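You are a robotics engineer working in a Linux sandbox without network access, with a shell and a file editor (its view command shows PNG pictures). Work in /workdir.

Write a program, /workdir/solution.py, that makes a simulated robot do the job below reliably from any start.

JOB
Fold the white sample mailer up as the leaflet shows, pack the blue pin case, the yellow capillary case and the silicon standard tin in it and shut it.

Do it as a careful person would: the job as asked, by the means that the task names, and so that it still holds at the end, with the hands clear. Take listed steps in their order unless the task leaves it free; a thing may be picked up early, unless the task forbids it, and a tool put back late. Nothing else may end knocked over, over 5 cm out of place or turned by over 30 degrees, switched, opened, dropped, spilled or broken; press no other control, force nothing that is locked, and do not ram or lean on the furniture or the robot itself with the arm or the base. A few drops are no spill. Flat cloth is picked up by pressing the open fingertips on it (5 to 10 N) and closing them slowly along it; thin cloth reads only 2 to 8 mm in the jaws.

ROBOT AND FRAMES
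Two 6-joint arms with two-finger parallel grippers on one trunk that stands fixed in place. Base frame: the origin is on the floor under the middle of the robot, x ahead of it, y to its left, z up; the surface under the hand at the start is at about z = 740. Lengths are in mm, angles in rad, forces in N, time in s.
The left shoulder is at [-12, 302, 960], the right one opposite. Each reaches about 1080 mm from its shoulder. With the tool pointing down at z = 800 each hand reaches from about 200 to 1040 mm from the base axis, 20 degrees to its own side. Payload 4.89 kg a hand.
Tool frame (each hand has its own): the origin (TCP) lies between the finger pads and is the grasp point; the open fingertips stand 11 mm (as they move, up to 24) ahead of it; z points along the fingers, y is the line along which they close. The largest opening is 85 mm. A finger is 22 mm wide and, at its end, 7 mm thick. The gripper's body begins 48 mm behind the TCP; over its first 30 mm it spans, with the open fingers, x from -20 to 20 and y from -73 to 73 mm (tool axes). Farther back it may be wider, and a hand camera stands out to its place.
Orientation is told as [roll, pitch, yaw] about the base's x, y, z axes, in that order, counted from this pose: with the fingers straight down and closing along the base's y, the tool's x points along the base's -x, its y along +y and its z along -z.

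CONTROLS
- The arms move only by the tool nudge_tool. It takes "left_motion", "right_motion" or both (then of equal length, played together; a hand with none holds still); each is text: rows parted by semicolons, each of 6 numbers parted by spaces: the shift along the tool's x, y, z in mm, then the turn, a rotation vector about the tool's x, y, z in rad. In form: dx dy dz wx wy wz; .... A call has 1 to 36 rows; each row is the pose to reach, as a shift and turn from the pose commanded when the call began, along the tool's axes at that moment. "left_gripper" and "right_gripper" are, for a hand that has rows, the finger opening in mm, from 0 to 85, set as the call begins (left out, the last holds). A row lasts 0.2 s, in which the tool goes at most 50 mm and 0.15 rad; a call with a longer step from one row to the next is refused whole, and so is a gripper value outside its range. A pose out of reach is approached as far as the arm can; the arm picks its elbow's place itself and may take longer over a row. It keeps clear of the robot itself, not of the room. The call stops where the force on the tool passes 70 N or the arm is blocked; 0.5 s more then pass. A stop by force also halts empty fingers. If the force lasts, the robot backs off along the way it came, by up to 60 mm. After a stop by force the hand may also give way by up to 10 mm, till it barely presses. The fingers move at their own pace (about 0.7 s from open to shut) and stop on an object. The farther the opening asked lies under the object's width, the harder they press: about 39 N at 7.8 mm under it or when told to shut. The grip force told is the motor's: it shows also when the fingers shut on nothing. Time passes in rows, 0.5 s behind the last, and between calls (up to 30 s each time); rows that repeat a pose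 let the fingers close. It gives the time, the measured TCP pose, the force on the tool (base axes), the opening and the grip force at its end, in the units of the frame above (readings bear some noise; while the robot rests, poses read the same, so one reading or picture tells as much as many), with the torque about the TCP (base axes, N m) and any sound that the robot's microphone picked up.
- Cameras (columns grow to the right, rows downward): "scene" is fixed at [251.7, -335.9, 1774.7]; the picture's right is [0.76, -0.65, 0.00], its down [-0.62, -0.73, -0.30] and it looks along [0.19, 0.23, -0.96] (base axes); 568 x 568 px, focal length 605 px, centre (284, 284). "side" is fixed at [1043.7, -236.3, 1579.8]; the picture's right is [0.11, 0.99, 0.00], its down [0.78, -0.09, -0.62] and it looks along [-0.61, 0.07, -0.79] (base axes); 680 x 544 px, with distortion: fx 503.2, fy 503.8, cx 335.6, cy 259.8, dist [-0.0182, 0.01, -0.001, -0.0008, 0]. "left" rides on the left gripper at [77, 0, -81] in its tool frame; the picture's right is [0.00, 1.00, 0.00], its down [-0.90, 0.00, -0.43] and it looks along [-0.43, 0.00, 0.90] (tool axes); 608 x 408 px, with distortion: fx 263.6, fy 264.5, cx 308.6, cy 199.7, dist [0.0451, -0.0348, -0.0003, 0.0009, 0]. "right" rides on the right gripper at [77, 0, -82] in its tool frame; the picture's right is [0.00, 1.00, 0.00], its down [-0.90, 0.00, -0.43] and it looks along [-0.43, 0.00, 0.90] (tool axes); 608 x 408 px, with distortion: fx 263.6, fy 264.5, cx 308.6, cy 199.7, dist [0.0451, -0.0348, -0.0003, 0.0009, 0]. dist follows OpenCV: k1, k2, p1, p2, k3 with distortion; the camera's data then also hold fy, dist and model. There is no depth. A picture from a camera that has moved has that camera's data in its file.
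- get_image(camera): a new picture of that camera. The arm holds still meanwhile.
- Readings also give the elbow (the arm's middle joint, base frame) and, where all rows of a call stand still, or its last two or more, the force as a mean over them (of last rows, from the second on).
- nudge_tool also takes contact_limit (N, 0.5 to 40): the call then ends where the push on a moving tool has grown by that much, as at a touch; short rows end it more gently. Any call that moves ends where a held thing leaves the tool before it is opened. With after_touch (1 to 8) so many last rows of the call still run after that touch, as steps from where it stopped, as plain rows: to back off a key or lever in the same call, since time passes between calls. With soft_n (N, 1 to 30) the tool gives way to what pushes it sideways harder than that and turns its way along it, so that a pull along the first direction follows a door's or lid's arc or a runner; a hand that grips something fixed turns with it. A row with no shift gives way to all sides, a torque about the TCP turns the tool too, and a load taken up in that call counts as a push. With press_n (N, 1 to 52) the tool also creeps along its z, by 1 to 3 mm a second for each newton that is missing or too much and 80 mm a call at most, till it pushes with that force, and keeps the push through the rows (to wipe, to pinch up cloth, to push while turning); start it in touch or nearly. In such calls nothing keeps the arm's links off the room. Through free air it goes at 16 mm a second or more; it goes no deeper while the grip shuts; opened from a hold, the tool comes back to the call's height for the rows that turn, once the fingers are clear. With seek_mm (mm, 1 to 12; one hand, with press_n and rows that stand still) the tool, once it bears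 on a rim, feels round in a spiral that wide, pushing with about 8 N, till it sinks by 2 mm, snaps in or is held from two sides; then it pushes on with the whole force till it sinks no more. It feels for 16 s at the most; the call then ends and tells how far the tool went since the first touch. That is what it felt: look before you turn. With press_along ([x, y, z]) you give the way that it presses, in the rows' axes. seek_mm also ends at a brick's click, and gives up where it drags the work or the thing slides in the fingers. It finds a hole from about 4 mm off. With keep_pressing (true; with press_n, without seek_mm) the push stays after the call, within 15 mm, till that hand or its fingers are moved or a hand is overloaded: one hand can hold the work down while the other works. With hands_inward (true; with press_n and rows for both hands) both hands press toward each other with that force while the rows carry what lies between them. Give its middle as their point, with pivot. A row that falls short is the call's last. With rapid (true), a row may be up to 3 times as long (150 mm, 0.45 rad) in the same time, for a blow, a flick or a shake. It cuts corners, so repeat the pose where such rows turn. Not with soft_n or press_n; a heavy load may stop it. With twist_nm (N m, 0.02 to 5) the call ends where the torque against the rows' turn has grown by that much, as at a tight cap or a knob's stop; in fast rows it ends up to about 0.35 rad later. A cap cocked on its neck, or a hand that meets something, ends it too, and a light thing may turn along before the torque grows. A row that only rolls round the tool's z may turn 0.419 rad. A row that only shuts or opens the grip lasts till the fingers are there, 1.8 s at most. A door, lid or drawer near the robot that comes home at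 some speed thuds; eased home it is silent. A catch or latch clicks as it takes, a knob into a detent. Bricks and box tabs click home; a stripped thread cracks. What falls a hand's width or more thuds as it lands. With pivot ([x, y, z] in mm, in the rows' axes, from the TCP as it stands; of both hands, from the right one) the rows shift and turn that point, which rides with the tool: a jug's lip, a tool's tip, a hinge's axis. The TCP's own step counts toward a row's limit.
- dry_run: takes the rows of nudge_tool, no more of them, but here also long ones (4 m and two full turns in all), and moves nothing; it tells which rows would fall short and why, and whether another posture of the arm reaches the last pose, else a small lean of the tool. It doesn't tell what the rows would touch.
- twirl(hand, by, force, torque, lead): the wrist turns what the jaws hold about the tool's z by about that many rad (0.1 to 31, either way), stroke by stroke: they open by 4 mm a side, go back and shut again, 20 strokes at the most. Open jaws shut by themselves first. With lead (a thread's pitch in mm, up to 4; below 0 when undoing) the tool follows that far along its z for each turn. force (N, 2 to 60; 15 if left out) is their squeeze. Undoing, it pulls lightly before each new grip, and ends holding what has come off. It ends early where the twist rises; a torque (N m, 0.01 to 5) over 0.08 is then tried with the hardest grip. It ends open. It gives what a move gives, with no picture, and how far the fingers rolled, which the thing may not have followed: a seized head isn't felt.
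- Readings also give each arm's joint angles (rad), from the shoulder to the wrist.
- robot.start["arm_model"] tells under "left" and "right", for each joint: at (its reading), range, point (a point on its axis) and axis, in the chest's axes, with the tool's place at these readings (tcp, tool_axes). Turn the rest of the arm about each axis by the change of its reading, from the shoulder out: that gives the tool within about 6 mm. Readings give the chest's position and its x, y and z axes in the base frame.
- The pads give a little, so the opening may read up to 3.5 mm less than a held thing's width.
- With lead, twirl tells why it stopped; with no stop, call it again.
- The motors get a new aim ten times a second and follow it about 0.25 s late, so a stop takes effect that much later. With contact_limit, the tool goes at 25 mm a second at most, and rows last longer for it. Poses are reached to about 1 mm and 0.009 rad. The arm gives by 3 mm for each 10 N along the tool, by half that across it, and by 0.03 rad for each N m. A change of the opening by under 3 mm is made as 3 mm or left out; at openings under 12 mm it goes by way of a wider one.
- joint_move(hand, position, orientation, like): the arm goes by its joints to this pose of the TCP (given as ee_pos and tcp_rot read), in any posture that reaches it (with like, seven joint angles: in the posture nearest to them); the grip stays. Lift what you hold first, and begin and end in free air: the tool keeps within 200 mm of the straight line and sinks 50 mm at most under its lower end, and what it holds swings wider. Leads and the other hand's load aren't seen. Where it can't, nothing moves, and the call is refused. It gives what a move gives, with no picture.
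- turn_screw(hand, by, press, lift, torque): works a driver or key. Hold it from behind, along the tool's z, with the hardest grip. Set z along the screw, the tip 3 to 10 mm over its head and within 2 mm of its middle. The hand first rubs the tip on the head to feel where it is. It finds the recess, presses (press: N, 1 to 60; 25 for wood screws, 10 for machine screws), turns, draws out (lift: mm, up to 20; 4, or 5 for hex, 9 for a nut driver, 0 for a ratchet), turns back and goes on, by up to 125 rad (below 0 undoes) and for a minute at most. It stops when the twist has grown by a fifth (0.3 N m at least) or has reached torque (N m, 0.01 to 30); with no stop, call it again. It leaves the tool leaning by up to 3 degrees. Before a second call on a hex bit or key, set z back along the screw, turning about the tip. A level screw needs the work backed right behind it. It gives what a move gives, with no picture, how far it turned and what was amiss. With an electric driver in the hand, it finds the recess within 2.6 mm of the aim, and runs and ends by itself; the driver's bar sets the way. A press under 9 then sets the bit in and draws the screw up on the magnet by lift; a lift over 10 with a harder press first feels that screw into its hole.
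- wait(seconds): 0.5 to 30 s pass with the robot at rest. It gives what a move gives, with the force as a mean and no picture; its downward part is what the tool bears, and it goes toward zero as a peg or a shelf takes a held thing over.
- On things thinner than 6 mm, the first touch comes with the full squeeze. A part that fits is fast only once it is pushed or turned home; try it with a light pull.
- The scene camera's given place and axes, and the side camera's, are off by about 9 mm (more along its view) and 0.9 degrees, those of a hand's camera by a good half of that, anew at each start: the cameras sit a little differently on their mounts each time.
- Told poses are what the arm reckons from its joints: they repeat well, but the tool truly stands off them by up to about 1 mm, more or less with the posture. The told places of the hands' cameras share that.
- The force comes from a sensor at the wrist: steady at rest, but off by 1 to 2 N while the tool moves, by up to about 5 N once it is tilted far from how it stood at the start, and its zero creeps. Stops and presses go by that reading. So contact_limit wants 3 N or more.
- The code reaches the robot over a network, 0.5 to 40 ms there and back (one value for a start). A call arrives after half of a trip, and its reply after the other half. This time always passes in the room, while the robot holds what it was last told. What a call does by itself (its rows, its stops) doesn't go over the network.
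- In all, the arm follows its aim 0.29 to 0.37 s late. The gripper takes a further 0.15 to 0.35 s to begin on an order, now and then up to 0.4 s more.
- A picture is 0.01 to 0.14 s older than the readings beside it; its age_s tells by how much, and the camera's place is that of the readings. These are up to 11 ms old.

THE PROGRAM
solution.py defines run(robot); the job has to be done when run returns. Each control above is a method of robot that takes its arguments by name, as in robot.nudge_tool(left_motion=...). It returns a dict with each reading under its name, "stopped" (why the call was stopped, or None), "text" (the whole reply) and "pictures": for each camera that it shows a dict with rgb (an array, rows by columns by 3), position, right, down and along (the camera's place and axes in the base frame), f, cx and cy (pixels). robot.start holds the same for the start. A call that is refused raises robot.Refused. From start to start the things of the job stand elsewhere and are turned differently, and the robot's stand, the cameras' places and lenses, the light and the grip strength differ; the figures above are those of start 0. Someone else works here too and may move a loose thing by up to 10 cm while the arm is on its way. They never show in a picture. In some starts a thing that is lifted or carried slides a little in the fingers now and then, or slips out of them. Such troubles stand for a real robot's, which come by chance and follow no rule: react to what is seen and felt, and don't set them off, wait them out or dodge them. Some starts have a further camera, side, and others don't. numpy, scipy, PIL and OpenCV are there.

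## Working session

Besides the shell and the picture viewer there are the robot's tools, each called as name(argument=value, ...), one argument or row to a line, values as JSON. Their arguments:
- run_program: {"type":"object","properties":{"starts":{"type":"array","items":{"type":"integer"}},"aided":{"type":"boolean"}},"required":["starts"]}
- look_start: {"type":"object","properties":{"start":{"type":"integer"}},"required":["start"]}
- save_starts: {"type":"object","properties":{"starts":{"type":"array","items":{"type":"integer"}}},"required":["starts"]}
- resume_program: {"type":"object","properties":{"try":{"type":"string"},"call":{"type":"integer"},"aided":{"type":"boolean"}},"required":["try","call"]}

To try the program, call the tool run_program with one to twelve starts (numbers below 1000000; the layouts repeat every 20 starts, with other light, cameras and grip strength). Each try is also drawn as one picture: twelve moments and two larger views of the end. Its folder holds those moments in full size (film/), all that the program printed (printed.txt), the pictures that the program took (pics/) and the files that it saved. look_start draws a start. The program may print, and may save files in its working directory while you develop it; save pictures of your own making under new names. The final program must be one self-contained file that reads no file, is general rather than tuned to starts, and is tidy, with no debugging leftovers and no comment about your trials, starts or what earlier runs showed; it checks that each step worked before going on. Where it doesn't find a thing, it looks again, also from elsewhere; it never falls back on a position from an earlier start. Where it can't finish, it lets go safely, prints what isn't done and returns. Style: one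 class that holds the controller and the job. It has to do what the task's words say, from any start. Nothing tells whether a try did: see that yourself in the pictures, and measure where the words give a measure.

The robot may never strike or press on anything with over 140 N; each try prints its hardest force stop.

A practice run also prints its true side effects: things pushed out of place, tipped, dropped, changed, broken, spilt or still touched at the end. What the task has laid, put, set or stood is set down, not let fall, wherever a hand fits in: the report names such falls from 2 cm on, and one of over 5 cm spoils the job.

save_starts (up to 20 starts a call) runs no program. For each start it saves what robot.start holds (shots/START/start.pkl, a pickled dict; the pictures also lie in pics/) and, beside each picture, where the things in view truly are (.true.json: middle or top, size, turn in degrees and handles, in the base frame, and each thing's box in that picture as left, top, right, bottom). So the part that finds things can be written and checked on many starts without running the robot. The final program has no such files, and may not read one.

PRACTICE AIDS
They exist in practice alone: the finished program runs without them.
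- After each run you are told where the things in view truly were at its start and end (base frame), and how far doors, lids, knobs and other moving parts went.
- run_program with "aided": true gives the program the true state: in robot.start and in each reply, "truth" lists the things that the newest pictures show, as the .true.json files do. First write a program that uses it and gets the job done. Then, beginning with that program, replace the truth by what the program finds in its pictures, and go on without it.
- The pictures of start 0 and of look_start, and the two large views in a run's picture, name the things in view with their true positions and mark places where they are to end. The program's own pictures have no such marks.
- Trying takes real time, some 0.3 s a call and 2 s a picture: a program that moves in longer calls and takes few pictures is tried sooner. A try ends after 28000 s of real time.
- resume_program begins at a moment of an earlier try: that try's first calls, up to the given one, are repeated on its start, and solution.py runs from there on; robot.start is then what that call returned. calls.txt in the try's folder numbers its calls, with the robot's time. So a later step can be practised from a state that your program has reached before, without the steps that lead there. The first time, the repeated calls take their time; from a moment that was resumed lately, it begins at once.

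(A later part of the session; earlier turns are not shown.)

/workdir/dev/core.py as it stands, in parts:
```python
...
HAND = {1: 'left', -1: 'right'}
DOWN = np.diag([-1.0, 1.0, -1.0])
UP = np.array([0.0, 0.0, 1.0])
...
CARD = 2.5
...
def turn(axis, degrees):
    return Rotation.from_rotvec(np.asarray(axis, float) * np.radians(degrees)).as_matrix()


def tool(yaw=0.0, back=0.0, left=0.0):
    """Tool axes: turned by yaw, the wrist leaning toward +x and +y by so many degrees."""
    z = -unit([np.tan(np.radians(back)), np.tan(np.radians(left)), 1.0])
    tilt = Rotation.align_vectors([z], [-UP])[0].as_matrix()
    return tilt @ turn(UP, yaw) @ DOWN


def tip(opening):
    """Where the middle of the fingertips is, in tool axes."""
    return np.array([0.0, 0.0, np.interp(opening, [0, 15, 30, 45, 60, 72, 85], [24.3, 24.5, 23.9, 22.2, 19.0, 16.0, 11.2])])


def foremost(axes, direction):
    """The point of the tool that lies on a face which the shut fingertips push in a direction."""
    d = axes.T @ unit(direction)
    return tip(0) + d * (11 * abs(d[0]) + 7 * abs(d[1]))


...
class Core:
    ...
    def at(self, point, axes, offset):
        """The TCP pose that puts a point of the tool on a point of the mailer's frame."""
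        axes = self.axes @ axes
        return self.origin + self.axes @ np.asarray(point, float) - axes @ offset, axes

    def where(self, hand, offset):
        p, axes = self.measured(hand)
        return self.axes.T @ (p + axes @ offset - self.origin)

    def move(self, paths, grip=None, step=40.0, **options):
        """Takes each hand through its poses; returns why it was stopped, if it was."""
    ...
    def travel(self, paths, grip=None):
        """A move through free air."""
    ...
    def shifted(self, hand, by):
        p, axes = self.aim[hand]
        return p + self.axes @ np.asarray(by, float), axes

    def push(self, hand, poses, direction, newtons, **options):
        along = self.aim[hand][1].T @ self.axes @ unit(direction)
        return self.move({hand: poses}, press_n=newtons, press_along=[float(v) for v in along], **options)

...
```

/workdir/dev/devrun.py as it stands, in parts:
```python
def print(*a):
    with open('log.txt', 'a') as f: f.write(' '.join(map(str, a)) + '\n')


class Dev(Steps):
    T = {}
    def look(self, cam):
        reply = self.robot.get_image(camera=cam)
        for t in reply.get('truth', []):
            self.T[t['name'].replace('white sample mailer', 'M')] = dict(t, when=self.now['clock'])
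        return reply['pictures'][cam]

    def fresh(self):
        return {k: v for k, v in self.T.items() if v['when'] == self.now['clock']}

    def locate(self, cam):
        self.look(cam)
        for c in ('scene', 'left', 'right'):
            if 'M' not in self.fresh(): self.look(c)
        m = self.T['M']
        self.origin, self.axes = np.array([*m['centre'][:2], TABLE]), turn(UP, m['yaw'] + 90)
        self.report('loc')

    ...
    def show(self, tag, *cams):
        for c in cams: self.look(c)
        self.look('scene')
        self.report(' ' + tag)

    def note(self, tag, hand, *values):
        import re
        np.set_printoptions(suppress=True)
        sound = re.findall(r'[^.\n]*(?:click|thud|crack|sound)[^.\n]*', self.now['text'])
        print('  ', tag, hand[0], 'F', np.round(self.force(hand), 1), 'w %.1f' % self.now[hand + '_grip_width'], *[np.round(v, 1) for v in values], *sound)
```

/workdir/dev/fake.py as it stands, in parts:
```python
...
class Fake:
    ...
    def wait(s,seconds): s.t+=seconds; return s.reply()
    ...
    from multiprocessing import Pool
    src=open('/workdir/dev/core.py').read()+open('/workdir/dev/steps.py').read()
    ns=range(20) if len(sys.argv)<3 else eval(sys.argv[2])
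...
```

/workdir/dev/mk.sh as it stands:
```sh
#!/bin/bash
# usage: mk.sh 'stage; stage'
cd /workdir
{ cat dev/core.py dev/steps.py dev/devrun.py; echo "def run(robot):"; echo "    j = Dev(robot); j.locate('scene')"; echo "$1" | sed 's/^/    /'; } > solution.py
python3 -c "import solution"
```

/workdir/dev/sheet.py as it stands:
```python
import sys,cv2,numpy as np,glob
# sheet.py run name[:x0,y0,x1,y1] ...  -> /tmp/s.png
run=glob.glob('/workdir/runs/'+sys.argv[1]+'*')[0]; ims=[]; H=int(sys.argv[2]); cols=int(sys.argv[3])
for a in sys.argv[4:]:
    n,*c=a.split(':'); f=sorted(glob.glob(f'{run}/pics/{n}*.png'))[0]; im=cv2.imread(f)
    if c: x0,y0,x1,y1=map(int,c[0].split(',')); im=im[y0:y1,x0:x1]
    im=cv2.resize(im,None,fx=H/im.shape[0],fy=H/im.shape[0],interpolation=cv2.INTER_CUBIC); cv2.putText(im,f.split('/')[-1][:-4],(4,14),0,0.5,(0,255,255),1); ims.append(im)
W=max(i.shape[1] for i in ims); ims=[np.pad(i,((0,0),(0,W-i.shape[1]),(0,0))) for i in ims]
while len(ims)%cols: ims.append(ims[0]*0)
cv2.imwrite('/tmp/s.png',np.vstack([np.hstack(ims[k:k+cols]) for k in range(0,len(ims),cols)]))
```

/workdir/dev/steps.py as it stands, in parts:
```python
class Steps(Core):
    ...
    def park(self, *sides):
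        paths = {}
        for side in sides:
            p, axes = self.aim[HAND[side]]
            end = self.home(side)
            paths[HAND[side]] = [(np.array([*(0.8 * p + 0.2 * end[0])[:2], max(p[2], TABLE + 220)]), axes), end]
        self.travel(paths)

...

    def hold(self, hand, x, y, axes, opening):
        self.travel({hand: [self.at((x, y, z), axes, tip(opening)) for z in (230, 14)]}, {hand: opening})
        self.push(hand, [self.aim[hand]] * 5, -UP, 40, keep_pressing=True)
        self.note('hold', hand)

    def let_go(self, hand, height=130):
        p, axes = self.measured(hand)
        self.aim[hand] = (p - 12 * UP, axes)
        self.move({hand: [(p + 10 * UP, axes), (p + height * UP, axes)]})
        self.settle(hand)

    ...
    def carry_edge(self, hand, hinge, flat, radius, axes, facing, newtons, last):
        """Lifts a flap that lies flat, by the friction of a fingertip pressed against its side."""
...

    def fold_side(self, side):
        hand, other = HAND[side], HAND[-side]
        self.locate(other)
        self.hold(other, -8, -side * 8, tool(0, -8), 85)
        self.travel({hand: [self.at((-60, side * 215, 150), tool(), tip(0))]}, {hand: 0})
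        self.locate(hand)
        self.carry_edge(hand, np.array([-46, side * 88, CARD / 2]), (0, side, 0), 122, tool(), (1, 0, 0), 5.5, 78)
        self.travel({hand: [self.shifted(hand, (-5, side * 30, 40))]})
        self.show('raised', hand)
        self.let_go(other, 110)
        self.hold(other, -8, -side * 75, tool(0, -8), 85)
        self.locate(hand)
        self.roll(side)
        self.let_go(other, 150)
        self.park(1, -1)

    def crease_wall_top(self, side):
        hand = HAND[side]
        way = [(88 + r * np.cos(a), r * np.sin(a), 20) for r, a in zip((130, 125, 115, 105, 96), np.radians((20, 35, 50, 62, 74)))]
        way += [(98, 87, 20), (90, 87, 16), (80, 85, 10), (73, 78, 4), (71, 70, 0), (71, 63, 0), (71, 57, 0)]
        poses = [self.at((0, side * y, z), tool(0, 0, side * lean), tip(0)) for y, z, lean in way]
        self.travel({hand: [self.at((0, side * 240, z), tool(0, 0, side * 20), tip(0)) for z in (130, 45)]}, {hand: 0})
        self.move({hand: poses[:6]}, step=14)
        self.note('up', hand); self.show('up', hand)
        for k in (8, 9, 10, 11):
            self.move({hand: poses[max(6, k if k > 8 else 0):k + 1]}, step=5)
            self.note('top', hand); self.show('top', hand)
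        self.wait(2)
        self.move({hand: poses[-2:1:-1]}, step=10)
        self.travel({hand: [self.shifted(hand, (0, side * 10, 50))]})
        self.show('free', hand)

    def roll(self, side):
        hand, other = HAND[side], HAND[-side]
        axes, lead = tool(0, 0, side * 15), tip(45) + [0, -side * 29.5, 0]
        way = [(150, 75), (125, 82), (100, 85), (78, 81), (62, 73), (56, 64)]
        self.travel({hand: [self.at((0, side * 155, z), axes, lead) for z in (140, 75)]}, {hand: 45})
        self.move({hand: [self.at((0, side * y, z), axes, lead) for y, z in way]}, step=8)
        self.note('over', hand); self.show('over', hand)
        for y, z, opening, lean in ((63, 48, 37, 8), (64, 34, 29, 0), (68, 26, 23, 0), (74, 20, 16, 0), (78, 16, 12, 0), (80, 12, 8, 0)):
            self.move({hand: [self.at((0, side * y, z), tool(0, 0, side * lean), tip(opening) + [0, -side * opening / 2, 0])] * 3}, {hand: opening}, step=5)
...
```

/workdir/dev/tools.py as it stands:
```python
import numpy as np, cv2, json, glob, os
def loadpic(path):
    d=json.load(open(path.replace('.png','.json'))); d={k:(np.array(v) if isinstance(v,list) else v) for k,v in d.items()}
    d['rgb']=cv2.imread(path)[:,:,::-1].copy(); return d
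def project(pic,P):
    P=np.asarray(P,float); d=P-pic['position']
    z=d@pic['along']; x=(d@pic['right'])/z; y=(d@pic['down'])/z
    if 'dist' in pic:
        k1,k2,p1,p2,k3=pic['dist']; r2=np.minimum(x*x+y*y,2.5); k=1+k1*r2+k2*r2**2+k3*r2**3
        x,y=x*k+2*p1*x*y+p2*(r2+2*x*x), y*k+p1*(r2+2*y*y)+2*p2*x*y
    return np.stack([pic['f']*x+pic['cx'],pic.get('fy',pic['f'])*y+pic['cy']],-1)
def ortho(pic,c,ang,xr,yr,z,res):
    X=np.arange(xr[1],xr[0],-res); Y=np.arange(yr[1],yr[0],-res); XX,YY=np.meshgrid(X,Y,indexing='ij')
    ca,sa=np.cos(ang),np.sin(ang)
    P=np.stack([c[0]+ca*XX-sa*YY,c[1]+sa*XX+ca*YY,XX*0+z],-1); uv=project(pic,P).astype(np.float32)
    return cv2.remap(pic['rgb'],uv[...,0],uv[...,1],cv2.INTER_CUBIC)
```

View /tmp/s.png

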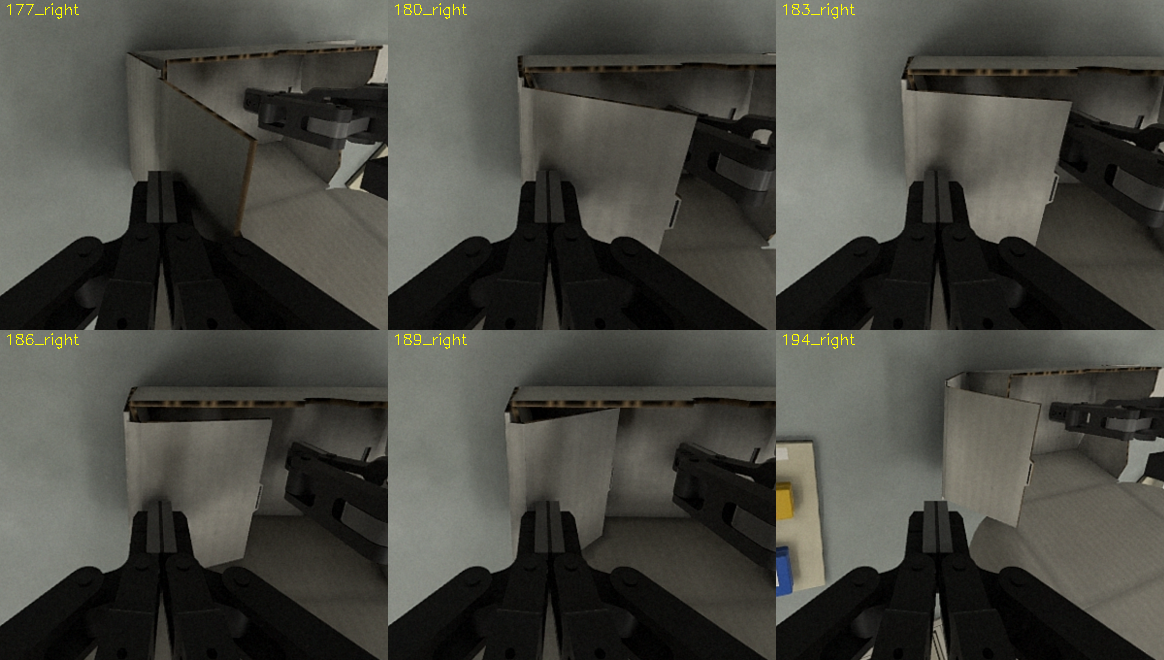

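```bash
cd /workdir; cat runs/026_start12/pics/186_right.json | head -c 900; echo; python3 - <<'E'
import sys; sys.path.insert(0,'dev')
from tools import *
exec(open('dev/core.py').read())
import pickle
s=pickle.load(open('shots/12/start.pkl','rb')); p=s['pictures']['right']
R0=Rotation.from_euler('xyz',s['right_tcp_rot']).as_matrix()@DOWN; C0=np.array([p['right'],p['down'],p['along']]).T
mountR=R0.T@C0; mountp=R0.T@(np.array(p['position'])-s['right_ee_pos']); print(mountp)
o=np.array([473,17,740.]); B=turn(UP,4)
for n in (177,180,183,186,189):
    q=loadpic(f'runs/026_start12/pics/{n}_right.png'); C=np.array([q['right'],q['down'],q['along']]).T; R=C@mountR.T; tcp=q['position']-R@mountp
    print(n,np.round(B.T@(tcp+R@tip(0)-o),1), np.round(B.T@R[:,2],3))
E
```

```text
{"position": [400.9, -58.3, 916.0], "right": [-0.0693, 0.9976, -0.0023], "down": [0.8978, 0.0633, 0.4357], "along": [0.4347, 0.028, -0.9001], "f": 263.6, "cx": 308.6, "cy": 199.7, "fy": 264.5, "dist": [0.0451, -0.0348, -0.0003, 0.0009, 0], "model": "radial", "age_s": 0.024}
[ 77.13784551   0.8        -81.1544379 ]
177 [  0.5 -98.2  94.6] [ 0.002  0.354 -0.935]
180 [  0.5 -74.   79.8] [-0.     0.069 -0.998]
183 [  0.3 -71.9  74.2] [ 0.003 -0.003 -1.   ]
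186 [  0.4 -71.4  70.9] [ 0.005 -0.004 -1.   ]
189 [  1.4 -69.1  66.4] [ 0.006  0.001 -1.   ]
```

```bash
cd /workdir; cat > /tmp/x.txt <<'E'
side=-1; hand='right'
axes = tool(0, 0, side * 12)
j.travel({hand: [j.at((x, side * y, z), axes, foremost(axes, (-1, 0, 0))) for x, y, z in ((-20, 175, 170), (120, 175, 170), (120, 122, 125), (85, 122, 125), (48, 122, 125))]})
j.note('back',hand); j.show('back', hand)
j.travel({hand: [j.at((x, side * y, z), axes, foremost(axes, (-1, 0, 0))) for x, y, z in ((85, 122, 125), (100, 175, 160), (0, 200, 160))]})
j.locate(hand)
j.crease_wall_top(-1); j.roll(-1)
E
python3 - <<'E'
s=open('/workdir/dev/steps.py').read()
s=s.replace("zip((130, 125, 115, 105, 96), np.radians((20, 35, 50, 62, 74)))","zip((130, 115, 98, 90, 88), np.radians((20, 35, 50, 62, 74)))")
open('/workdir/dev/steps.py','w').write(s)
E
dev/mk.sh "$(cat /tmp/x.txt)"
```

```text
(no output)
```

resume_program(
  try="022_start12",
  call=141,
  aided=true,
)

```text
start 12: the program ran to its end; ended at 268 s after 53 calls; force stops 0; side effects: mailer is still touched; mailer left front ear is still touched; mailer left side is still touched; picture: runs/027_start12/film.png
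truly, at the start (base frame, mm): white sample mailer middle [466.0, 17.0, 741.0], turned -90.0 degrees; blue pin case middle [616.0, -293.0, 756.0], turned -92.0 degrees; white sample mailer inside top [470.0, 17.0, 743.0], turned -90.0 degrees; yellow capillary case middle [536.0, -290.0, 756.0], turned -92.0 degrees; silicon standard tin middle [590.0, 328.0, 756.0], turned 141.0 degrees; dispatch board middle [571.0, -291.0, 744.0], turned -92.0 degrees; lint-free cloth middle [716.0, -548.0, 851.0], its own corners [[811.0, -612.0, 851.0], [781.0, -458.0, 852.0], [626.0, -486.0, 853.0], [657.0, -640.0, 851.0]], 100% lying open; white sample mailer left lid wing middle [634.0, 120.0, 741.0], turned to 0.0 degrees (shut 90.0, open 0.0); white sample mailer left back ear middle [549.0, 125.0, 741.0], turned to 0.0 degrees (shut 90.0, open 0.0); standards board middle [597.0, 336.0, 744.0], turned 141.0 degrees; white sample mailer right inner wall middle [468.0, -179.0, 741.0], turned to -0.0 degrees (shut 90.0, open 0.0); white sample mailer left inner wall middle [464.0, 213.0, 741.0], turned to -0.0 degrees (shut 90.0, open 0.0); white sample mailer left wall top middle [465.0, 177.0, 741.0], turned to -0.0 degrees (shut 90.0, open 0.0); white sample mailer left outer wall middle [465.0, 139.0, 741.0], turned to -0.0 degrees (shut 90.0, open 0.0); white sample mailer right wall top middle [468.0, -143.0, 741.0], turned to -0.0 degrees (shut 90.0, open 0.0); white sample mailer lid middle [636.0, 18.0, 741.0], turned to -0.0 degrees (shut 90.0, open 0.0)
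truly, at the end (base frame, mm): white sample mailer middle [473.0, 17.0, 741.0], turned -86.0 degrees; blue pin case middle [616.0, -293.0, 756.0], turned -92.0 degrees; white sample mailer inside top [477.0, 17.0, 743.0], turned -86.0 degrees; yellow capillary case middle [536.0, -290.0, 756.0], turned -92.0 degrees; silicon standard tin middle [590.0, 328.0, 756.0], turned 141.0 degrees; white sample mailer left front ear middle [436.0, 103.0, 776.0], turned to 81.0 degrees (shut 90.0, open 0.0); white sample mailer left back ear middle [500.0, 105.0, 776.0], turned to 87.2 degrees (shut 90.0, open 0.0); white sample mailer left outer wall middle [466.0, 139.0, 741.0], turned to -0.0 degrees (shut 90.0, open 0.0); white sample mailer right lid wing middle [541.0, -81.0, 858.0], turned to 1.4 degrees (shut 90.0, open 0.0); white sample mailer right wall top middle [479.0, -68.0, 810.0], turned to 78.3 degrees (shut 90.0, open 0.0); white sample mailer left wall top middle [463.0, 177.0, 741.0], turned to 0.2 degrees (shut 90.0, open 0.0); white sample mailer front wall middle [419.0, 14.0, 775.0], turned to 85.9 degrees (shut 90.0, open 0.0); white sample mailer back wall middle [528.0, 20.0, 776.0], turned to 84.3 degrees (shut 90.0, open 0.0); white sample mailer lid middle [535.0, 21.0, 859.0], turned to 1.0 degrees (shut 90.0, open 0.0); white sample mailer tuck flap middle [541.0, 21.0, 939.0], turned to 1.0 degrees (shut 90.0, open 0.0); white sample mailer right inner wall middle [478.0, -64.0, 778.0], turned to 100.9 degrees (shut 90.0, open 0.0)
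truly, parts that move: white sample mailer left lid wing turns from 90 (shut) to 0 (open) degrees: 0 at the start, 0 to 2.8 on the way, 2.7 at the end; white sample mailer left back ear turns from 90 (shut) to 0 (open) degrees: 0 at the start, 0 to 87.2 on the way, 87.2 at the end; white sample mailer right inner wall turns from 90 (shut) to 0 (open) degrees: -0 at the start, -0 to 101.2 on the way, 100.9 at the end; white sample mailer left inner wall turns from 90 (shut) to 0 (open) degrees: -0 at the start, -0 to 0.4 on the way, 0.4 at the end; white sample mailer left wall top turns from 90 (shut) to 0 (open) degrees: -0 at the start, -0 to 0.2 on the way, 0.2 at the end; white sample mailer left outer wall turns from 90 (shut) to 0 (open) degrees: -0 at the start, -0 to -0 on the way, -0 at the end; white sample mailer right wall top turns from 90 (shut) to 0 (open) degrees: -0 at the start, -0 to 94.4 on the way, 78.3 at the end; white sample mailer lid turns from 90 (shut) to 0 (open) degrees: -0 at the start, -0 to 1 on the way, 1 at the end
```

```bash
cd /workdir; cat runs/$(ls runs|tail -1)/log.txt
```

```text
loc t=226 [473.0, 17.0, 741.0] -86.0  Bacw=76 Frow=86 lBacEar=87 lFroEar=81 lLidWin=3
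   back r F [1.5 0.6 0.1] w 0.0
 back t=229 [473.0, 17.0, 741.0] -86.0  Bacw=91 Frow=86 lBacEar=87 lFroEar=81 lLidWin=3 rBacEar=85 rLidWin=2
loc t=231 [473.0, 17.0, 741.0] -86.0  Bacw=84 Frow=86 lBacEar=87 lFroEar=81 lLidWin=3
   up r F [ 1.  -0.9  0.3] w 0.0
 up t=237 [473.0, 17.0, 741.0] -86.0  Bacw=83 Frow=86 lBacEar=87 lFroEar=81 rBacEar=88 rFroEar=89 rInnw=8 rOutw=84 rwTop=12
   top r F [-0.6 -3.2  3.3] w 0.0
 top t=239 [473.0, 17.0, 741.0] -86.0  Bacw=83 Frow=86 lBacEar=87 lFroEar=81 rBacEar=98 rFroEar=105 rInnw=14 rOutw=91 rwTop=52
   top r F [-1.5 -0.6  5.1] w 0.0
 top t=240 [473.0, 17.0, 741.0] -86.0  Frow=86 lBacEar=87 lFroEar=81 rBacEar=94 rFroEar=98 rInnw=12 rOutw=91 rwTop=78
   top r F [-3.1 -1.  13. ] w 0.0
 top t=241 [473.0, 17.0, 741.0] -86.0  Bacw=83 Frow=86 lBacEar=87 lFroEar=81 rBacEar=94 rFroEar=98 rInnw=16 rOutw=91 rwTop=90
   top r F [-0.2  2.6 15.6] w 0.0
 top t=242 [473.0, 17.0, 741.0] -86.0  Frow=86 lBacEar=87 lFroEar=81 rBacEar=92 rFroEar=92 rInnw=43 rOutw=90 rwTop=92
 free t=249 [473.0, 17.0, 741.0] -86.0  Bacw=84 Frow=86 lBacEar=87 lFroEar=81 lLidWin=3 rInnw=21 rOutw=50 rwTop=52
   over r F [ 0.  -0.8  3.2] w 44.9
 over t=254 [473.0, 17.0, 741.0] -86.0  Bacw=84 Frow=86 lBacEar=87 lFroEar=81 rBacEar=93 rFroEar=89 rInnw=35 rOutw=86 rwTop=78
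   pinch r F [1.5 1.2 1.8] w 36.8 0.9
 pinch t=256 [473.0, 17.0, 741.0] -86.0  Frow=86 lBacEar=87 lFroEar=81 rBacEar=89 rFroEar=89 rInnw=45 rOutw=88 rwTop=93
   pinch r F [-0.6  1.3  2. ] w 29.2 1.1
 pinch t=258 [473.0, 17.0, 741.0] -86.0  Frow=86 lBacEar=87 lFroEar=81 rBacEar=89 rFroEar=89 rInnw=60 rOutw=89 rwTop=94
   pinch r F [1.4 1.7 2. ] w 23.7 0.8
 pinch t=259 [473.0, 17.0, 741.0] -86.0  Frow=86 lBacEar=87 lFroEar=81 rBacEar=89 rFroEar=89 rInnw=69 rOutw=89 rwTop=94
   pinch r F [-2.2  5.4 15.1] w 20.7 15.9
 pinch t=261 [473.0, 17.0, 741.0] -86.0  Frow=86 lBacEar=87 lFroEar=81 rBacEar=89 rFroEar=89 rInnw=78 rOutw=89 rwTop=88
   pinch r F [-5.5  6.7 24.7] w 19.6 26.4
 pinch t=262 [473.0, 17.0, 741.0] -86.0  Frow=86 lBacEar=87 lFroEar=81 rBacEar=89 rFroEar=89 rInnw=83 rOutw=89 rwTop=84
   pinch r F [-5.6  6.  33.8] w 19.1 24.9
 pinch t=264 [473.0, 17.0, 741.0] -86.0  Frow=86 lBacEar=87 lFroEar=81 rBacEar=89 rFroEar=89 rInnw=84 rOutw=89 rwTop=83
 free t=268 [473.0, 17.0, 741.0] -86.0  Bacw=84 Frow=86 lBacEar=87 lFroEar=81 rInnw=101 rwTop=78
```

```bash
cd /workdir; python3 dev/sheet.py 027 330 3 $(ls runs/027_start12/pics | grep right.png | tail -6 | cut -c1-9 | sed 's/$/:150,60,550,400/'); tail -22 runs/027_start12/calls.txt | tr '\n' ';'; grep -i -n "click" runs/027_start12/* 2>/dev/null | grep -v solution | head
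```

```text
173 256.2 s nudge_tool;174 256.2 s get_image;175 256.2 s get_image;176 257.8 s nudge_tool;177 257.8 s get_image;178 257.8 s get_image;179 259.2 s nudge_tool;180 259.2 s get_image;181 259.2 s get_image;182 261.2 s nudge_tool;183 261.2 s get_image;184 261.2 s get_image;185 262.4 s nudge_tool;186 262.4 s get_image;187 262.5 s get_image;188 263.7 s nudge_tool;189 263.7 s get_image;190 263.7 s get_image;191 266.7 s nudge_tool;192 267.9 s nudge_tool;193 267.9 s get_image;194 267.9 s get_image;
```

View /tmp/s.png

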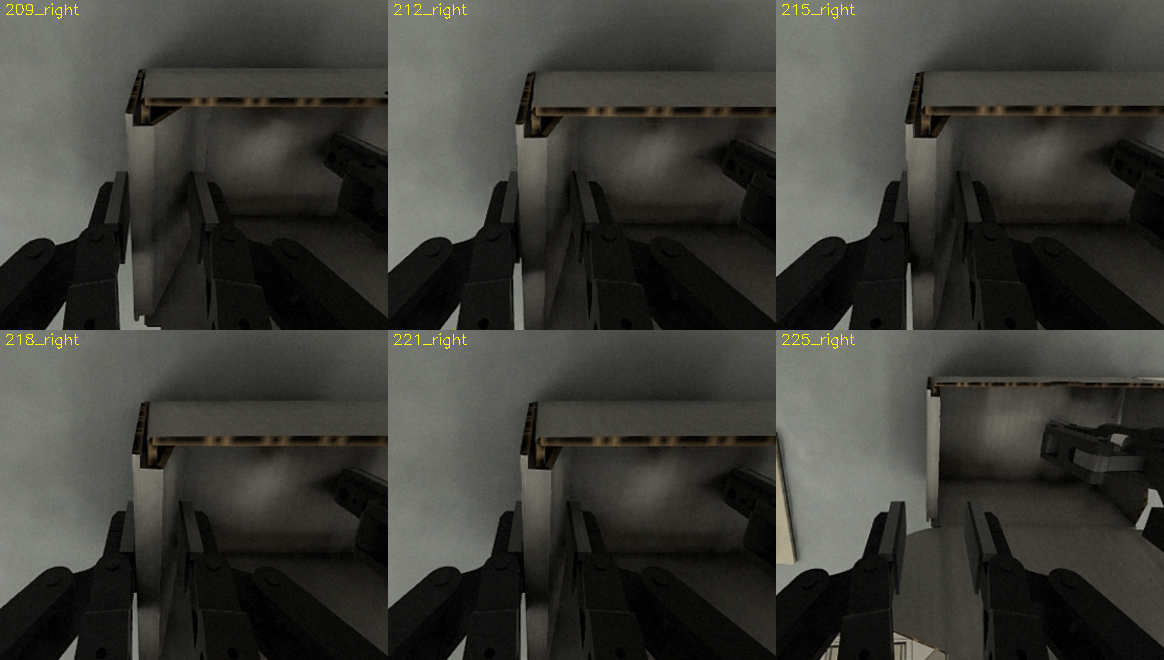

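```bash
cd /workdir; python3 - <<'E'
s=open('/workdir/dev/devrun.py').read()
s=s.replace("class Dev(Steps):\n    T = {}\n","""class Ear:
    def __init__(self, robot): self.r = robot; self.start = robot.start; self.Refused = robot.Refused
    def __getattr__(self, name):
        def call(**k):
            reply = getattr(self.r, name)(**k)
            odd = [l for l in reply.get('text', '').split('\\n') if l.strip() and not l.startswith(('left_', 'right_', 'chest', 'clock'))]
            if odd and name != 'get_image': print('     >', ' | '.join(odd)[:230])
            return reply
        return call


class Dev(Steps):
    T = {}
    def __init__(self, robot): super().__init__(Ear(robot))
""")
open('/workdir/dev/devrun.py','w').write(s)
E
cat > /tmp/x.txt <<'E'
side=-1; hand='right'
def go(y,z,opening):
    j.move({hand: [j.at((0, side * y, z), tool(), tip(opening) + [0, -side * opening / 2, 0])] * 3}, {hand: opening}, step=2)
    j.note('pinch', hand, j.now[hand + '_grasp_force']); j.show('pinch')
go(72,26,18)
go(76,26,14)
go(80,26,9)
j.move({hand: [j.aim[hand]] * 4}, {hand: 30})
j.travel({hand: [j.shifted(hand, (0, 0, 120))]})
j.show('free', hand)
print(j.now.keys())
j.let_go('left',150); j.park(1,-1); j.show('end','left','right')
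E
dev/mk.sh "$(cat /tmp/x.txt)"
```

```text
(no output)
```

resume_program(
  try="027_start12",
  call=181,
  aided=true,
)

```text
start 12: the program ran to its end; ended at 272 s after 16 calls; force stops 0; side effects: none; picture: runs/028_start12/film.png
truly, at the start (base frame, mm): white sample mailer middle [466.0, 17.0, 741.0], turned -90.0 degrees; blue pin case middle [616.0, -293.0, 756.0], turned -92.0 degrees; white sample mailer inside top [470.0, 17.0, 743.0], turned -90.0 degrees; yellow capillary case middle [536.0, -290.0, 756.0], turned -92.0 degrees; silicon standard tin middle [590.0, 328.0, 756.0], turned 141.0 degrees; dispatch board middle [571.0, -291.0, 744.0], turned -92.0 degrees; lint-free cloth middle [716.0, -548.0, 851.0], its own corners [[811.0, -612.0, 851.0], [781.0, -458.0, 852.0], [626.0, -486.0, 853.0], [657.0, -640.0, 851.0]], 100% lying open; white sample mailer left lid wing middle [634.0, 120.0, 741.0], turned to 0.0 degrees (shut 90.0, open 0.0); white sample mailer left back ear middle [549.0, 125.0, 741.0], turned to 0.0 degrees (shut 90.0, open 0.0); standards board middle [597.0, 336.0, 744.0], turned 141.0 degrees; white sample mailer right inner wall middle [468.0, -179.0, 741.0], turned to -0.0 degrees (shut 90.0, open 0.0); white sample mailer left inner wall middle [464.0, 213.0, 741.0], turned to -0.0 degrees (shut 90.0, open 0.0); white sample mailer left wall top middle [465.0, 177.0, 741.0], turned to -0.0 degrees (shut 90.0, open 0.0); white sample mailer left outer wall middle [465.0, 139.0, 741.0], turned to -0.0 degrees (shut 90.0, open 0.0); white sample mailer right wall top middle [468.0, -143.0, 741.0], turned to -0.0 degrees (shut 90.0, open 0.0); white sample mailer lid middle [636.0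, 18.0, 741.0], turned to -0.0 degrees (shut 90.0, open 0.0)
truly, at the end (base frame, mm): white sample mailer middle [473.0, 17.0, 742.0], turned -86.0 degrees; blue pin case middle [616.0, -293.0, 756.0], turned -92.0 degrees; white sample mailer inside top [477.0, 17.0, 743.0], turned -86.0 degrees; yellow capillary case middle [536.0, -290.0, 756.0], turned -92.0 degrees; silicon standard tin middle [590.0, 328.0, 756.0], turned 141.0 degrees; white sample mailer left lid wing middle [528.0, 123.0, 858.0], turned to 2.7 degrees (shut 90.0, open 0.0); white sample mailer right lid wing middle [541.0, -81.0, 858.0], turned to 1.4 degrees (shut 90.0, open 0.0); white sample mailer tuck flap middle [541.0, 21.0, 939.0], turned to 1.0 degrees (shut 90.0, open 0.0); white sample mailer right wall top middle [478.0, -68.0, 810.0], turned to 77.4 degrees (shut 90.0, open 0.0); white sample mailer lid middle [535.0, 21.0, 859.0], turned to 1.0 degrees (shut 90.0, open 0.0); white sample mailer right front ear middle [447.0, -70.0, 776.0], turned to 89.4 degrees (shut 90.0, open 0.0); white sample mailer left front ear middle [436.0, 103.0, 776.0], turned to 80.7 degrees (shut 90.0, open 0.0); white sample mailer right outer wall middle [479.0, -71.0, 776.0], turned to 89.7 degrees (shut 90.0, open 0.0); white sample mailer left inner wall middle [461.0, 213.0, 742.0], turned to 0.4 degrees (shut 90.0, open 0.0); white sample mailer right inner wall middle [478.0, -64.0, 778.0], turned to 101.9 degrees (shut 90.0, open 0.0); white sample mailer left back ear middle [500.0, 105.0, 776.0], turned to 87.2 degrees (shut 90.0, open 0.0)
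truly, parts that move: white sample mailer left lid wing turns from 90 (shut) to 0 (open) degrees: 0 at the start, 0 to 2.8 on the way, 2.7 at the end; white sample mailer left back ear turns from 90 (shut) to 0 (open) degrees: 0 at the start, 0 to 87.2 on the way, 87.2 at the end; white sample mailer right inner wall turns from 90 (shut) to 0 (open) degrees: -0 at the start, -0 to 109.2 on the way, 101.9 at the end; white sample mailer left inner wall turns from 90 (shut) to 0 (open) degrees: -0 at the start, -0 to 0.4 on the way, 0.4 at the end; white sample mailer left wall top turns from 90 (shut) to 0 (open) degrees: -0 at the start, -0 to 0.2 on the way, 0.2 at the end; white sample mailer left outer wall turns from 90 (shut) to 0 (open) degrees: -0 at the start, -0 to -0 on the way, -0 at the end; white sample mailer right wall top turns from 90 (shut) to 0 (open) degrees: -0 at the start, -0 to 94.4 on the way, 77.4 at the end; white sample mailer lid turns from 90 (shut) to 0 (open) degrees: -0 at the start, -0 to 1 on the way, 1 at the end
```

```bash
cd /workdir; cat runs/$(ls runs|tail -1)/log.txt
```

```text
loc t=259 [473.0, 17.0, 741.0] -86.0  Frow=86 lBacEar=87 lFroEar=81 rBacEar=89 rFroEar=89 rInnw=69 rOutw=89 rwTop=94
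     > right joints allow a turn about the tool's z of: [2.618, -3.316]
   pinch r F [0.7 4.3 2.3] w 20.5 8.5
 pinch t=261 [473.0, 17.0, 741.0] -86.0  Frow=86 lBacEar=87 lFroEar=81 rBacEar=89 rFroEar=89 rInnw=78 rOutw=89 rwTop=87
     > right joints allow a turn about the tool's z of: [2.618, -3.316]
   pinch r F [0.4 4.4 3.5] w 15.6 6.5
 pinch t=263 [473.0, 17.0, 741.0] -86.0  Frow=86 lBacEar=87 lFroEar=81 rBacEar=89 rFroEar=89 rInnw=97 rOutw=89 rwTop=75
     > right joints allow a turn about the tool's z of: [2.618, -3.316]
   pinch r F [0.3 0.5 4.5] w 9.7 7.3
 pinch t=265 [473.0, 17.0, 741.0] -86.0  Frow=86 lBacEar=87 lFroEar=81 rBacEar=90 rFroEar=90 rInnw=109 rOutw=90 rwTop=71
     > right joints allow a turn about the tool's z of: [2.618, -3.316]
     > right joints allow a turn about the tool's z of: [2.618, -3.316]
 free t=268 [473.0, 17.0, 741.0] -86.0  Bacw=84 Frow=86 lBacEar=87 lFroEar=81 rwTop=77
dict_keys(['stopped', 'text', 'clock', 'left_ee_pos', 'left_tcp_rot', 'left_ft_force', 'left_still pressing with', 'left_ft_torque', 'left_grip_width', 'left_grasp_force', 'left_joint angles', 'left_elbow', 'right_ee_pos', 'right_tcp_rot', 'right_ft_force', 'right_ft_torque', 'right_grip_width', 'right_grasp_force', 'right_joint angles', 'right_elbow', 'chest position', 'chest axes', 'taken', 'truth', 'pictures', 'arm_model', 'left_mean force', 'right_mean force', "right joints allow a turn about the tool's z of"])
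     > left joints allow a turn about the tool's z of: [3.491, -2.443]
     > left joints allow a turn about the tool's z of: [3.142, -2.793] | right joints allow a turn about the tool's z of: [2.793, -3.142]
 end t=272 [473.0, 17.0, 742.0] -86.0  lBacEar=87 lFroEar=81 lLidWin=3 rFroEar=89 rInnw=102 rOutw=90 rwTop=77
```

```bash
cd /workdir; sed -i "s/'chest', 'clock'))\]/'chest', 'clock')) and 'joints allow' not in l]/" dev/devrun.py; tail -3 runs/028_start12/calls.txt; cat > /tmp/x.txt <<'E'
side=-1; hand='right'
j.travel({hand:[j.at((0,side*84,z),tool(),tip(0)) for z in (200,80)]},{hand:0})
for z in (68,65,62,59,56):
    j.move({hand:[j.at((0,side*84,z),tool(),tip(0))]},step=2)
    j.note('press',hand,j.where(hand,tip(0))); j.show('press',hand)
j.wait(3)
j.travel({hand:[j.at((0,side*84,z),tool(),tip(0)) for z in (75,160)]})
j.show('free',hand)
j.park(-1); j.show('end','right')
E
dev/mk.sh "$(cat /tmp/x.txt)"
```

```text
195 272.3 s get_image
196 272.3 s get_image
197 272.4 s get_image
```

resume_program(
  try="028_start12",
  call=197,
  aided=true,
)

```text
start 12: the program ran to its end; ended at 287 s after 24 calls; force stops 0; side effects: none; picture: runs/029_start12/film.png
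truly, at the start (base frame, mm): white sample mailer middle [466.0, 17.0, 741.0], turned -90.0 degrees; blue pin case middle [616.0, -293.0, 756.0], turned -92.0 degrees; white sample mailer inside top [470.0, 17.0, 743.0], turned -90.0 degrees; yellow capillary case middle [536.0, -290.0, 756.0], turned -92.0 degrees; silicon standard tin middle [590.0, 328.0, 756.0], turned 141.0 degrees; dispatch board middle [571.0, -291.0, 744.0], turned -92.0 degrees; lint-free cloth middle [716.0, -548.0, 851.0], its own corners [[811.0, -612.0, 851.0], [781.0, -458.0, 852.0], [626.0, -486.0, 853.0], [657.0, -640.0, 851.0]], 100% lying open; white sample mailer left lid wing middle [634.0, 120.0, 741.0], turned to 0.0 degrees (shut 90.0, open 0.0); white sample mailer left back ear middle [549.0, 125.0, 741.0], turned to 0.0 degrees (shut 90.0, open 0.0); standards board middle [597.0, 336.0, 744.0], turned 141.0 degrees; white sample mailer right inner wall middle [468.0, -179.0, 741.0], turned to -0.0 degrees (shut 90.0, open 0.0); white sample mailer left inner wall middle [464.0, 213.0, 741.0], turned to -0.0 degrees (shut 90.0, open 0.0); white sample mailer left wall top middle [465.0, 177.0, 741.0], turned to -0.0 degrees (shut 90.0, open 0.0); white sample mailer left outer wall middle [465.0, 139.0, 741.0], turned to -0.0 degrees (shut 90.0, open 0.0); white sample mailer right wall top middle [468.0, -143.0, 741.0], turned to -0.0 degrees (shut 90.0, open 0.0); white sample mailer lid middle [636.0, 18.0, 741.0], turned to -0.0 degrees (shut 90.0, open 0.0)
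truly, at the end (base frame, mm): white sample mailer middle [473.0, 17.0, 741.0], turned -86.0 degrees; blue pin case middle [616.0, -293.0, 756.0], turned -92.0 degrees; white sample mailer inside top [477.0, 17.0, 743.0], turned -86.0 degrees; yellow capillary case middle [536.0, -290.0, 756.0], turned -92.0 degrees; silicon standard tin middle [590.0, 328.0, 756.0], turned 141.0 degrees; white sample mailer left lid wing middle [520.0, 122.0, 859.0], turned to 2.7 degrees (shut 90.0, open 0.0); white sample mailer right lid wing middle [533.0, -82.0, 859.0], turned to 1.4 degrees (shut 90.0, open 0.0); white sample mailer tuck flap middle [528.0, 20.0, 940.0], turned to 1.0 degrees (shut 90.0, open 0.0); white sample mailer right wall top middle [479.0, -68.0, 809.0], turned to 94.7 degrees (shut 90.0, open 0.0); white sample mailer lid middle [527.0, 20.0, 859.0], turned to 0.7 degrees (shut 90.0, open 0.0); white sample mailer right outer wall middle [479.0, -72.0, 776.0], turned to 89.6 degrees (shut 90.0, open 0.0); white sample mailer left front ear middle [438.0, 103.0, 775.0], turned to 80.7 degrees (shut 90.0, open 0.0); white sample mailer left inner wall middle [461.0, 212.0, 742.0], turned to 0.4 degrees (shut 90.0, open 0.0); white sample mailer right inner wall middle [478.0, -65.0, 776.0], turned to 84.7 degrees (shut 90.0, open 0.0); white sample mailer left back ear middle [497.0, 104.0, 775.0], turned to 87.2 degrees (shut 90.0, open 0.0); white sample mailer left wall top middle [463.0, 176.0, 742.0], turned to 0.2 degrees (shut 90.0, open 0.0)
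truly, parts that move: white sample mailer left lid wing turns from 90 (shut) to 0 (open) degrees: 0 at the start, 0 to 2.7 on the way, 2.7 at the end; white sample mailer left back ear turns from 90 (shut) to 0 (open) degrees: 0 at the start, 0 to 87.2 on the way, 87.2 at the end; white sample mailer right inner wall turns from 90 (shut) to 0 (open) degrees: -0 at the start, -0 to 109.2 on the way, 84.7 at the end; white sample mailer left inner wall turns from 90 (shut) to 0 (open) degrees: -0 at the start, -0 to 0.4 on the way, 0.4 at the end; white sample mailer left wall top turns from 90 (shut) to 0 (open) degrees: -0 at the start, -0 to 0.2 on the way, 0.2 at the end; white sample mailer left outer wall turns from 90 (shut) to 0 (open) degrees: -0 at the start, -0 to -0 on the way, -0 at the end; white sample mailer right wall top turns from 90 (shut) to 0 (open) degrees: -0 at the start, -0 to 94.7 on the way, 94.7 at the end; white sample mailer lid turns from 90 (shut) to 0 (open) degrees: -0 at the start, -0 to 1 on the way, 0.7 at the end
```

```bash
cd /workdir; cat runs/$(ls runs|tail -1)/log.txt
```

```text
loc t=272 [473.0, 17.0, 742.0] -86.0  lBacEar=87 lFroEar=81 lLidWin=3 rFroEar=89 rInnw=102 rOutw=90 rwTop=77
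     > heard: click
   press r F [-1.4 -0.1  8.8] w 0.0 [ -0.4 -83.5  71.2] heard: click
 press t=277 [473.0, 17.0, 741.0] -86.0  Bacw=88 Frow=88 lBacEar=87 lFroEar=81 rFroEar=90 rInnw=95 rOutw=90 rwTop=84
   press r F [-5.  -0.1 15.1] w 0.0 [ -0.4 -83.1  70.7]
 press t=278 [473.0, 17.0, 741.0] -86.0  Bacw=88 Frow=88 lBacEar=87 lFroEar=81 rFroEar=90 rInnw=89 rOutw=90 rwTop=90
   press r F [-6.5 -0.7 22.1] w 0.0 [ -0.1 -83.1  70.3]
 press t=279 [473.0, 17.0, 741.0] -86.0  Bacw=88 Frow=88 lBacEar=87 lFroEar=81 rFroEar=90 rInnw=85 rOutw=90 rwTop=95
   press r F [-6.3 -0.2 26.9] w 0.0 [ -0.  -83.2  70.3]
 press t=280 [473.0, 17.0, 742.0] -86.0  Bacw=88 Frow=88 lBacEar=87 lFroEar=81 rFroEar=90 rInnw=85 rOutw=90 rwTop=95
   press r F [-8.1 -0.4 34.3] w 0.0 [ -0.  -83.1  70.2]
 press t=281 [473.0, 17.0, 741.0] -86.0  Bacw=88 Frow=88 lBacEar=87 lFroEar=81 rFroEar=90 rInnw=85 rOutw=90 rwTop=95
 free t=286 [473.0, 17.0, 741.0] -86.0  Bacw=88 Frow=88 lBacEar=87 lLidWin=3 rFroEar=89 rInnw=85 rOutw=90 rwTop=95
 end t=287 [473.0, 17.0, 741.0] -86.0  lBacEar=87 lFroEar=81 lLidWin=3 rInnw=85 rOutw=90 rwTop=95
```

```bash
cd /workdir; python3 - <<'E'
s=open('dev/steps.py').read()
i=s.index("    def fold_side(self, side):")
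s=s[:i]+'''    def fold_side(self, side):
        hand, other = HAND[side], HAND[-side]
        self.locate(other)
        self.hold(other, -8, -side * 0, tool(0, -8), 85)
        self.travel({hand: [self.at((-60, side * 215, 150), tool(), tip(0))]}, {hand: 0})
        self.locate(hand)
        self.carry_edge(hand, np.array([-46, side * 88, CARD / 2]), (0, side, 0), 122, tool(), (1, 0, 0), 5.5, 78)
        self.travel({hand: [self.shifted(hand, (-5, side * 30, 40))]})
        self.show('raised', hand)
        self.let_go(other, 110)
        if side < 0:
            self.hold(other, -8, -side * 75, tool(0, -8), 85)
        else:
            self.hold(other, -5, -side * 84, tool(0, -5), 0, 70, 30)
        self.locate(hand)
        self.crease_wall_top(side)
        self.roll(side)
        self.click(side)
        self.let_go(other, 150 if side < 0 else 80)
        self.park(1, -1)

    def crease_wall_top(self, side):
        hand = HAND[side]
        way = [(88 + r * np.cos(a), r * np.sin(a), 20) for r, a in zip((130, 115, 98, 90, 88), np.radians((20, 35, 50, 62, 74)))]
        way += [(98, 87, 20), (90, 87, 16), (80, 85, 10), (73, 78, 4), (71, 70, 0), (71, 63, 0), (71, 59, 0)]
        poses = [self.at((0, side * y, z), tool(0, 0, side * lean), tip(0)) for y, z, lean in way]
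        self.travel({hand: [self.at((0, side * 240, z), tool(0, 0, side * 20), tip(0)) for z in (130, 45)]}, {hand: 0})
        self.move({hand: poses[:6]}, step=14)
        self.move({hand: poses[6:]}, step=5)
        self.note('top', hand); self.show('top', hand)
        self.move({hand: poses[-2:2:-1]}, step=10)
        self.travel({hand: [self.shifted(hand, (0, side * 10, 40))]})
        self.show('free', hand)

    def roll(self, side):
        hand = HAND[side]
        axes, lead = tool(0, 0, side * 15), tip(45) + [0, -side * 29.5, 0]
        way = [(150, 75), (125, 82), (100, 85), (78, 81), (62, 73), (56, 64)]
        self.travel({hand: [self.at((0, side * 155, z), axes, lead) for z in (125, 75)]}, {hand: 45})
        self.move({hand: [self.at((0, side * y, z), axes, lead) for y, z in way]}, step=8)
        self.note('over', hand); self.show('over', hand)
        for y, z, opening, lean in ((63, 48, 37, 8), (64, 34, 29, 0), (68, 26, 23, 0), (74, 26, 16, 0), (80, 26, 9, 0)):
            self.move({hand: [self.at((0, side * y, z), tool(0, 0, side * lean), tip(opening) + [0, -side * opening / 2, 0])] * 3}, {hand: opening}, step=5)
            self.note('pinch', hand, self.now[hand + '_grasp_force']); self.show('pinch')
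        self.move({hand: [self.aim[hand]] * 4}, {hand: 30})
        self.travel({hand: [self.shifted(hand, (0, 0, 70))]})
        self.show('free', hand)

    def click(self, side):
        hand = HAND[side]
        self.travel({hand: [self.at((0, side * 84, z), tool(), tip(0)) for z in (95, 92, 89, 86, 82)]}, {hand: 0})
        self.move({hand: [self.at((0, side * 84, 64), tool(), tip(0))]}, step=3)
        self.note('press', hand); self.show('press', hand)
        self.travel({hand: [self.at((0, side * 84, z), tool(), tip(0)) for z in (75, 140)]})
'''
s=s.replace('''    def hold(self, hand, x, y, axes, opening):
        self.travel({hand: [self.at((x, y, z), axes, tip(opening)) for z in (230, 14)]}, {hand: opening})
        self.push(hand, [self.aim[hand]] * 5, -UP, 40, keep_pressing=True)''','''    def hold(self, hand, x, y, axes, opening, level=CARD, newtons=40):
        self.travel({hand: [self.at((x, y, z), axes, tip(opening)) for z in (170, level + 11)]}, {hand: opening})
        self.push(hand, [self.aim[hand]] * 5, -UP, newtons, keep_pressing=True)''')
open('dev/steps.py','w').write(s)
E
tail -1 runs/029_start12/calls.txt; dev/mk.sh "j.fold_side(1); j.show('end','left','right')"
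```

```text
221 287.4 s get_image
```

resume_program(
  try="029_start12",
  call=221,
  aided=true,
)

```text
start 12: the program ran to its end; ended at 356 s after 60 calls; force stops 0; side effects: none; picture: runs/030_start12/film.png
truly, at the start (base frame, mm): white sample mailer middle [466.0, 17.0, 741.0], turned -90.0 degrees; blue pin case middle [616.0, -293.0, 756.0], turned -92.0 degrees; white sample mailer inside top [470.0, 17.0, 743.0], turned -90.0 degrees; yellow capillary case middle [536.0, -290.0, 756.0], turned -92.0 degrees; silicon standard tin middle [590.0, 328.0, 756.0], turned 141.0 degrees; dispatch board middle [571.0, -291.0, 744.0], turned -92.0 degrees; lint-free cloth middle [716.0, -548.0, 851.0], its own corners [[811.0, -612.0, 851.0], [781.0, -458.0, 852.0], [626.0, -486.0, 853.0], [657.0, -640.0, 851.0]], 100% lying open; white sample mailer left lid wing middle [634.0, 120.0, 741.0], turned to 0.0 degrees (shut 90.0, open 0.0); white sample mailer left back ear middle [549.0, 125.0, 741.0], turned to 0.0 degrees (shut 90.0, open 0.0); standards board middle [597.0, 336.0, 744.0], turned 141.0 degrees; white sample mailer right inner wall middle [468.0, -179.0, 741.0], turned to -0.0 degrees (shut 90.0, open 0.0); white sample mailer left inner wall middle [464.0, 213.0, 741.0], turned to -0.0 degrees (shut 90.0, open 0.0); white sample mailer left wall top middle [465.0, 177.0, 741.0], turned to -0.0 degrees (shut 90.0, open 0.0); white sample mailer left outer wall middle [465.0, 139.0, 741.0], turned to -0.0 degrees (shut 90.0, open 0.0); white sample mailer right wall top middle [468.0, -143.0, 741.0], turned to -0.0 degrees (shut 90.0, open 0.0); white sample mailer lid middle [636.0, 18.0, 741.0], turned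 to -0.0 degrees (shut 90.0, open 0.0)
truly, at the end (base frame, mm): white sample mailer middle [474.0, 17.0, 741.0], turned -87.0 degrees; blue pin case middle [616.0, -293.0, 756.0], turned -92.0 degrees; white sample mailer inside top [478.0, 17.0, 743.0], turned -87.0 degrees; yellow capillary case middle [536.0, -290.0, 756.0], turned -92.0 degrees; silicon standard tin middle [590.0, 328.0, 756.0], turned 141.0 degrees; white sample mailer left lid wing middle [523.0, 122.0, 859.0], turned to 1.3 degrees (shut 90.0, open 0.0); white sample mailer right lid wing middle [534.0, -82.0, 859.0], turned to 1.4 degrees (shut 90.0, open 0.0); white sample mailer left inner wall middle [468.0, 134.0, 814.0], turned to 40.2 degrees (shut 90.0, open 0.0); white sample mailer tuck flap middle [531.0, 20.0, 940.0], turned to 1.0 degrees (shut 90.0, open 0.0); white sample mailer left wall top middle [467.0, 158.0, 787.0], turned to 57.3 degrees (shut 90.0, open 0.0); white sample mailer right wall top middle [479.0, -68.0, 809.0], turned to 94.5 degrees (shut 90.0, open 0.0); white sample mailer lid middle [529.0, 20.0, 859.0], turned to -0.4 degrees (shut 90.0, open 0.0); white sample mailer left outer wall middle [468.0, 132.0, 763.0], turned to 38.5 degrees (shut 90.0, open 0.0); white sample mailer right front ear middle [449.0, -69.0, 775.0], turned to 89.4 degrees (shut 90.0, open 0.0); white sample mailer right outer wall middle [479.0, -71.0, 776.0], turned to 89.6 degrees (shut 90.0, open 0.0); white sample mailer left front ear middle [440.0, 101.0, 775.0], turned to 88.9 degrees (shut 90.0, open 0.0)
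truly, parts that move: white sample mailer left lid wing turns from 90 (shut) to 0 (open) degrees: 0 at the start, 0 to 2.7 on the way, 1.3 at the end; white sample mailer left back ear turns from 90 (shut) to 0 (open) degrees: 0 at the start, 0 to 90.1 on the way, 87.3 at the end; white sample mailer right inner wall turns from 90 (shut) to 0 (open) degrees: -0 at the start, -0 to 101.9 on the way, 84.9 at the end; white sample mailer left inner wall turns from 90 (shut) to 0 (open) degrees: -0 at the start, -0 to 78.2 on the way, 40.2 at the end; white sample mailer left wall top turns from 90 (shut) to 0 (open) degrees: -0 at the start, -0 to 100.4 on the way, 57.3 at the end; white sample mailer left outer wall turns from 90 (shut) to 0 (open) degrees: -0 at the start, -0 to 90.4 on the way, 38.5 at the end; white sample mailer right wall top turns from 90 (shut) to 0 (open) degrees: -0 at the start, -0 to 94.7 on the way, 94.5 at the end; white sample mailer lid turns from 90 (shut) to 0 (open) degrees: -0 at the start, -0.4 to 1 on the way, -0.4 at the end
```

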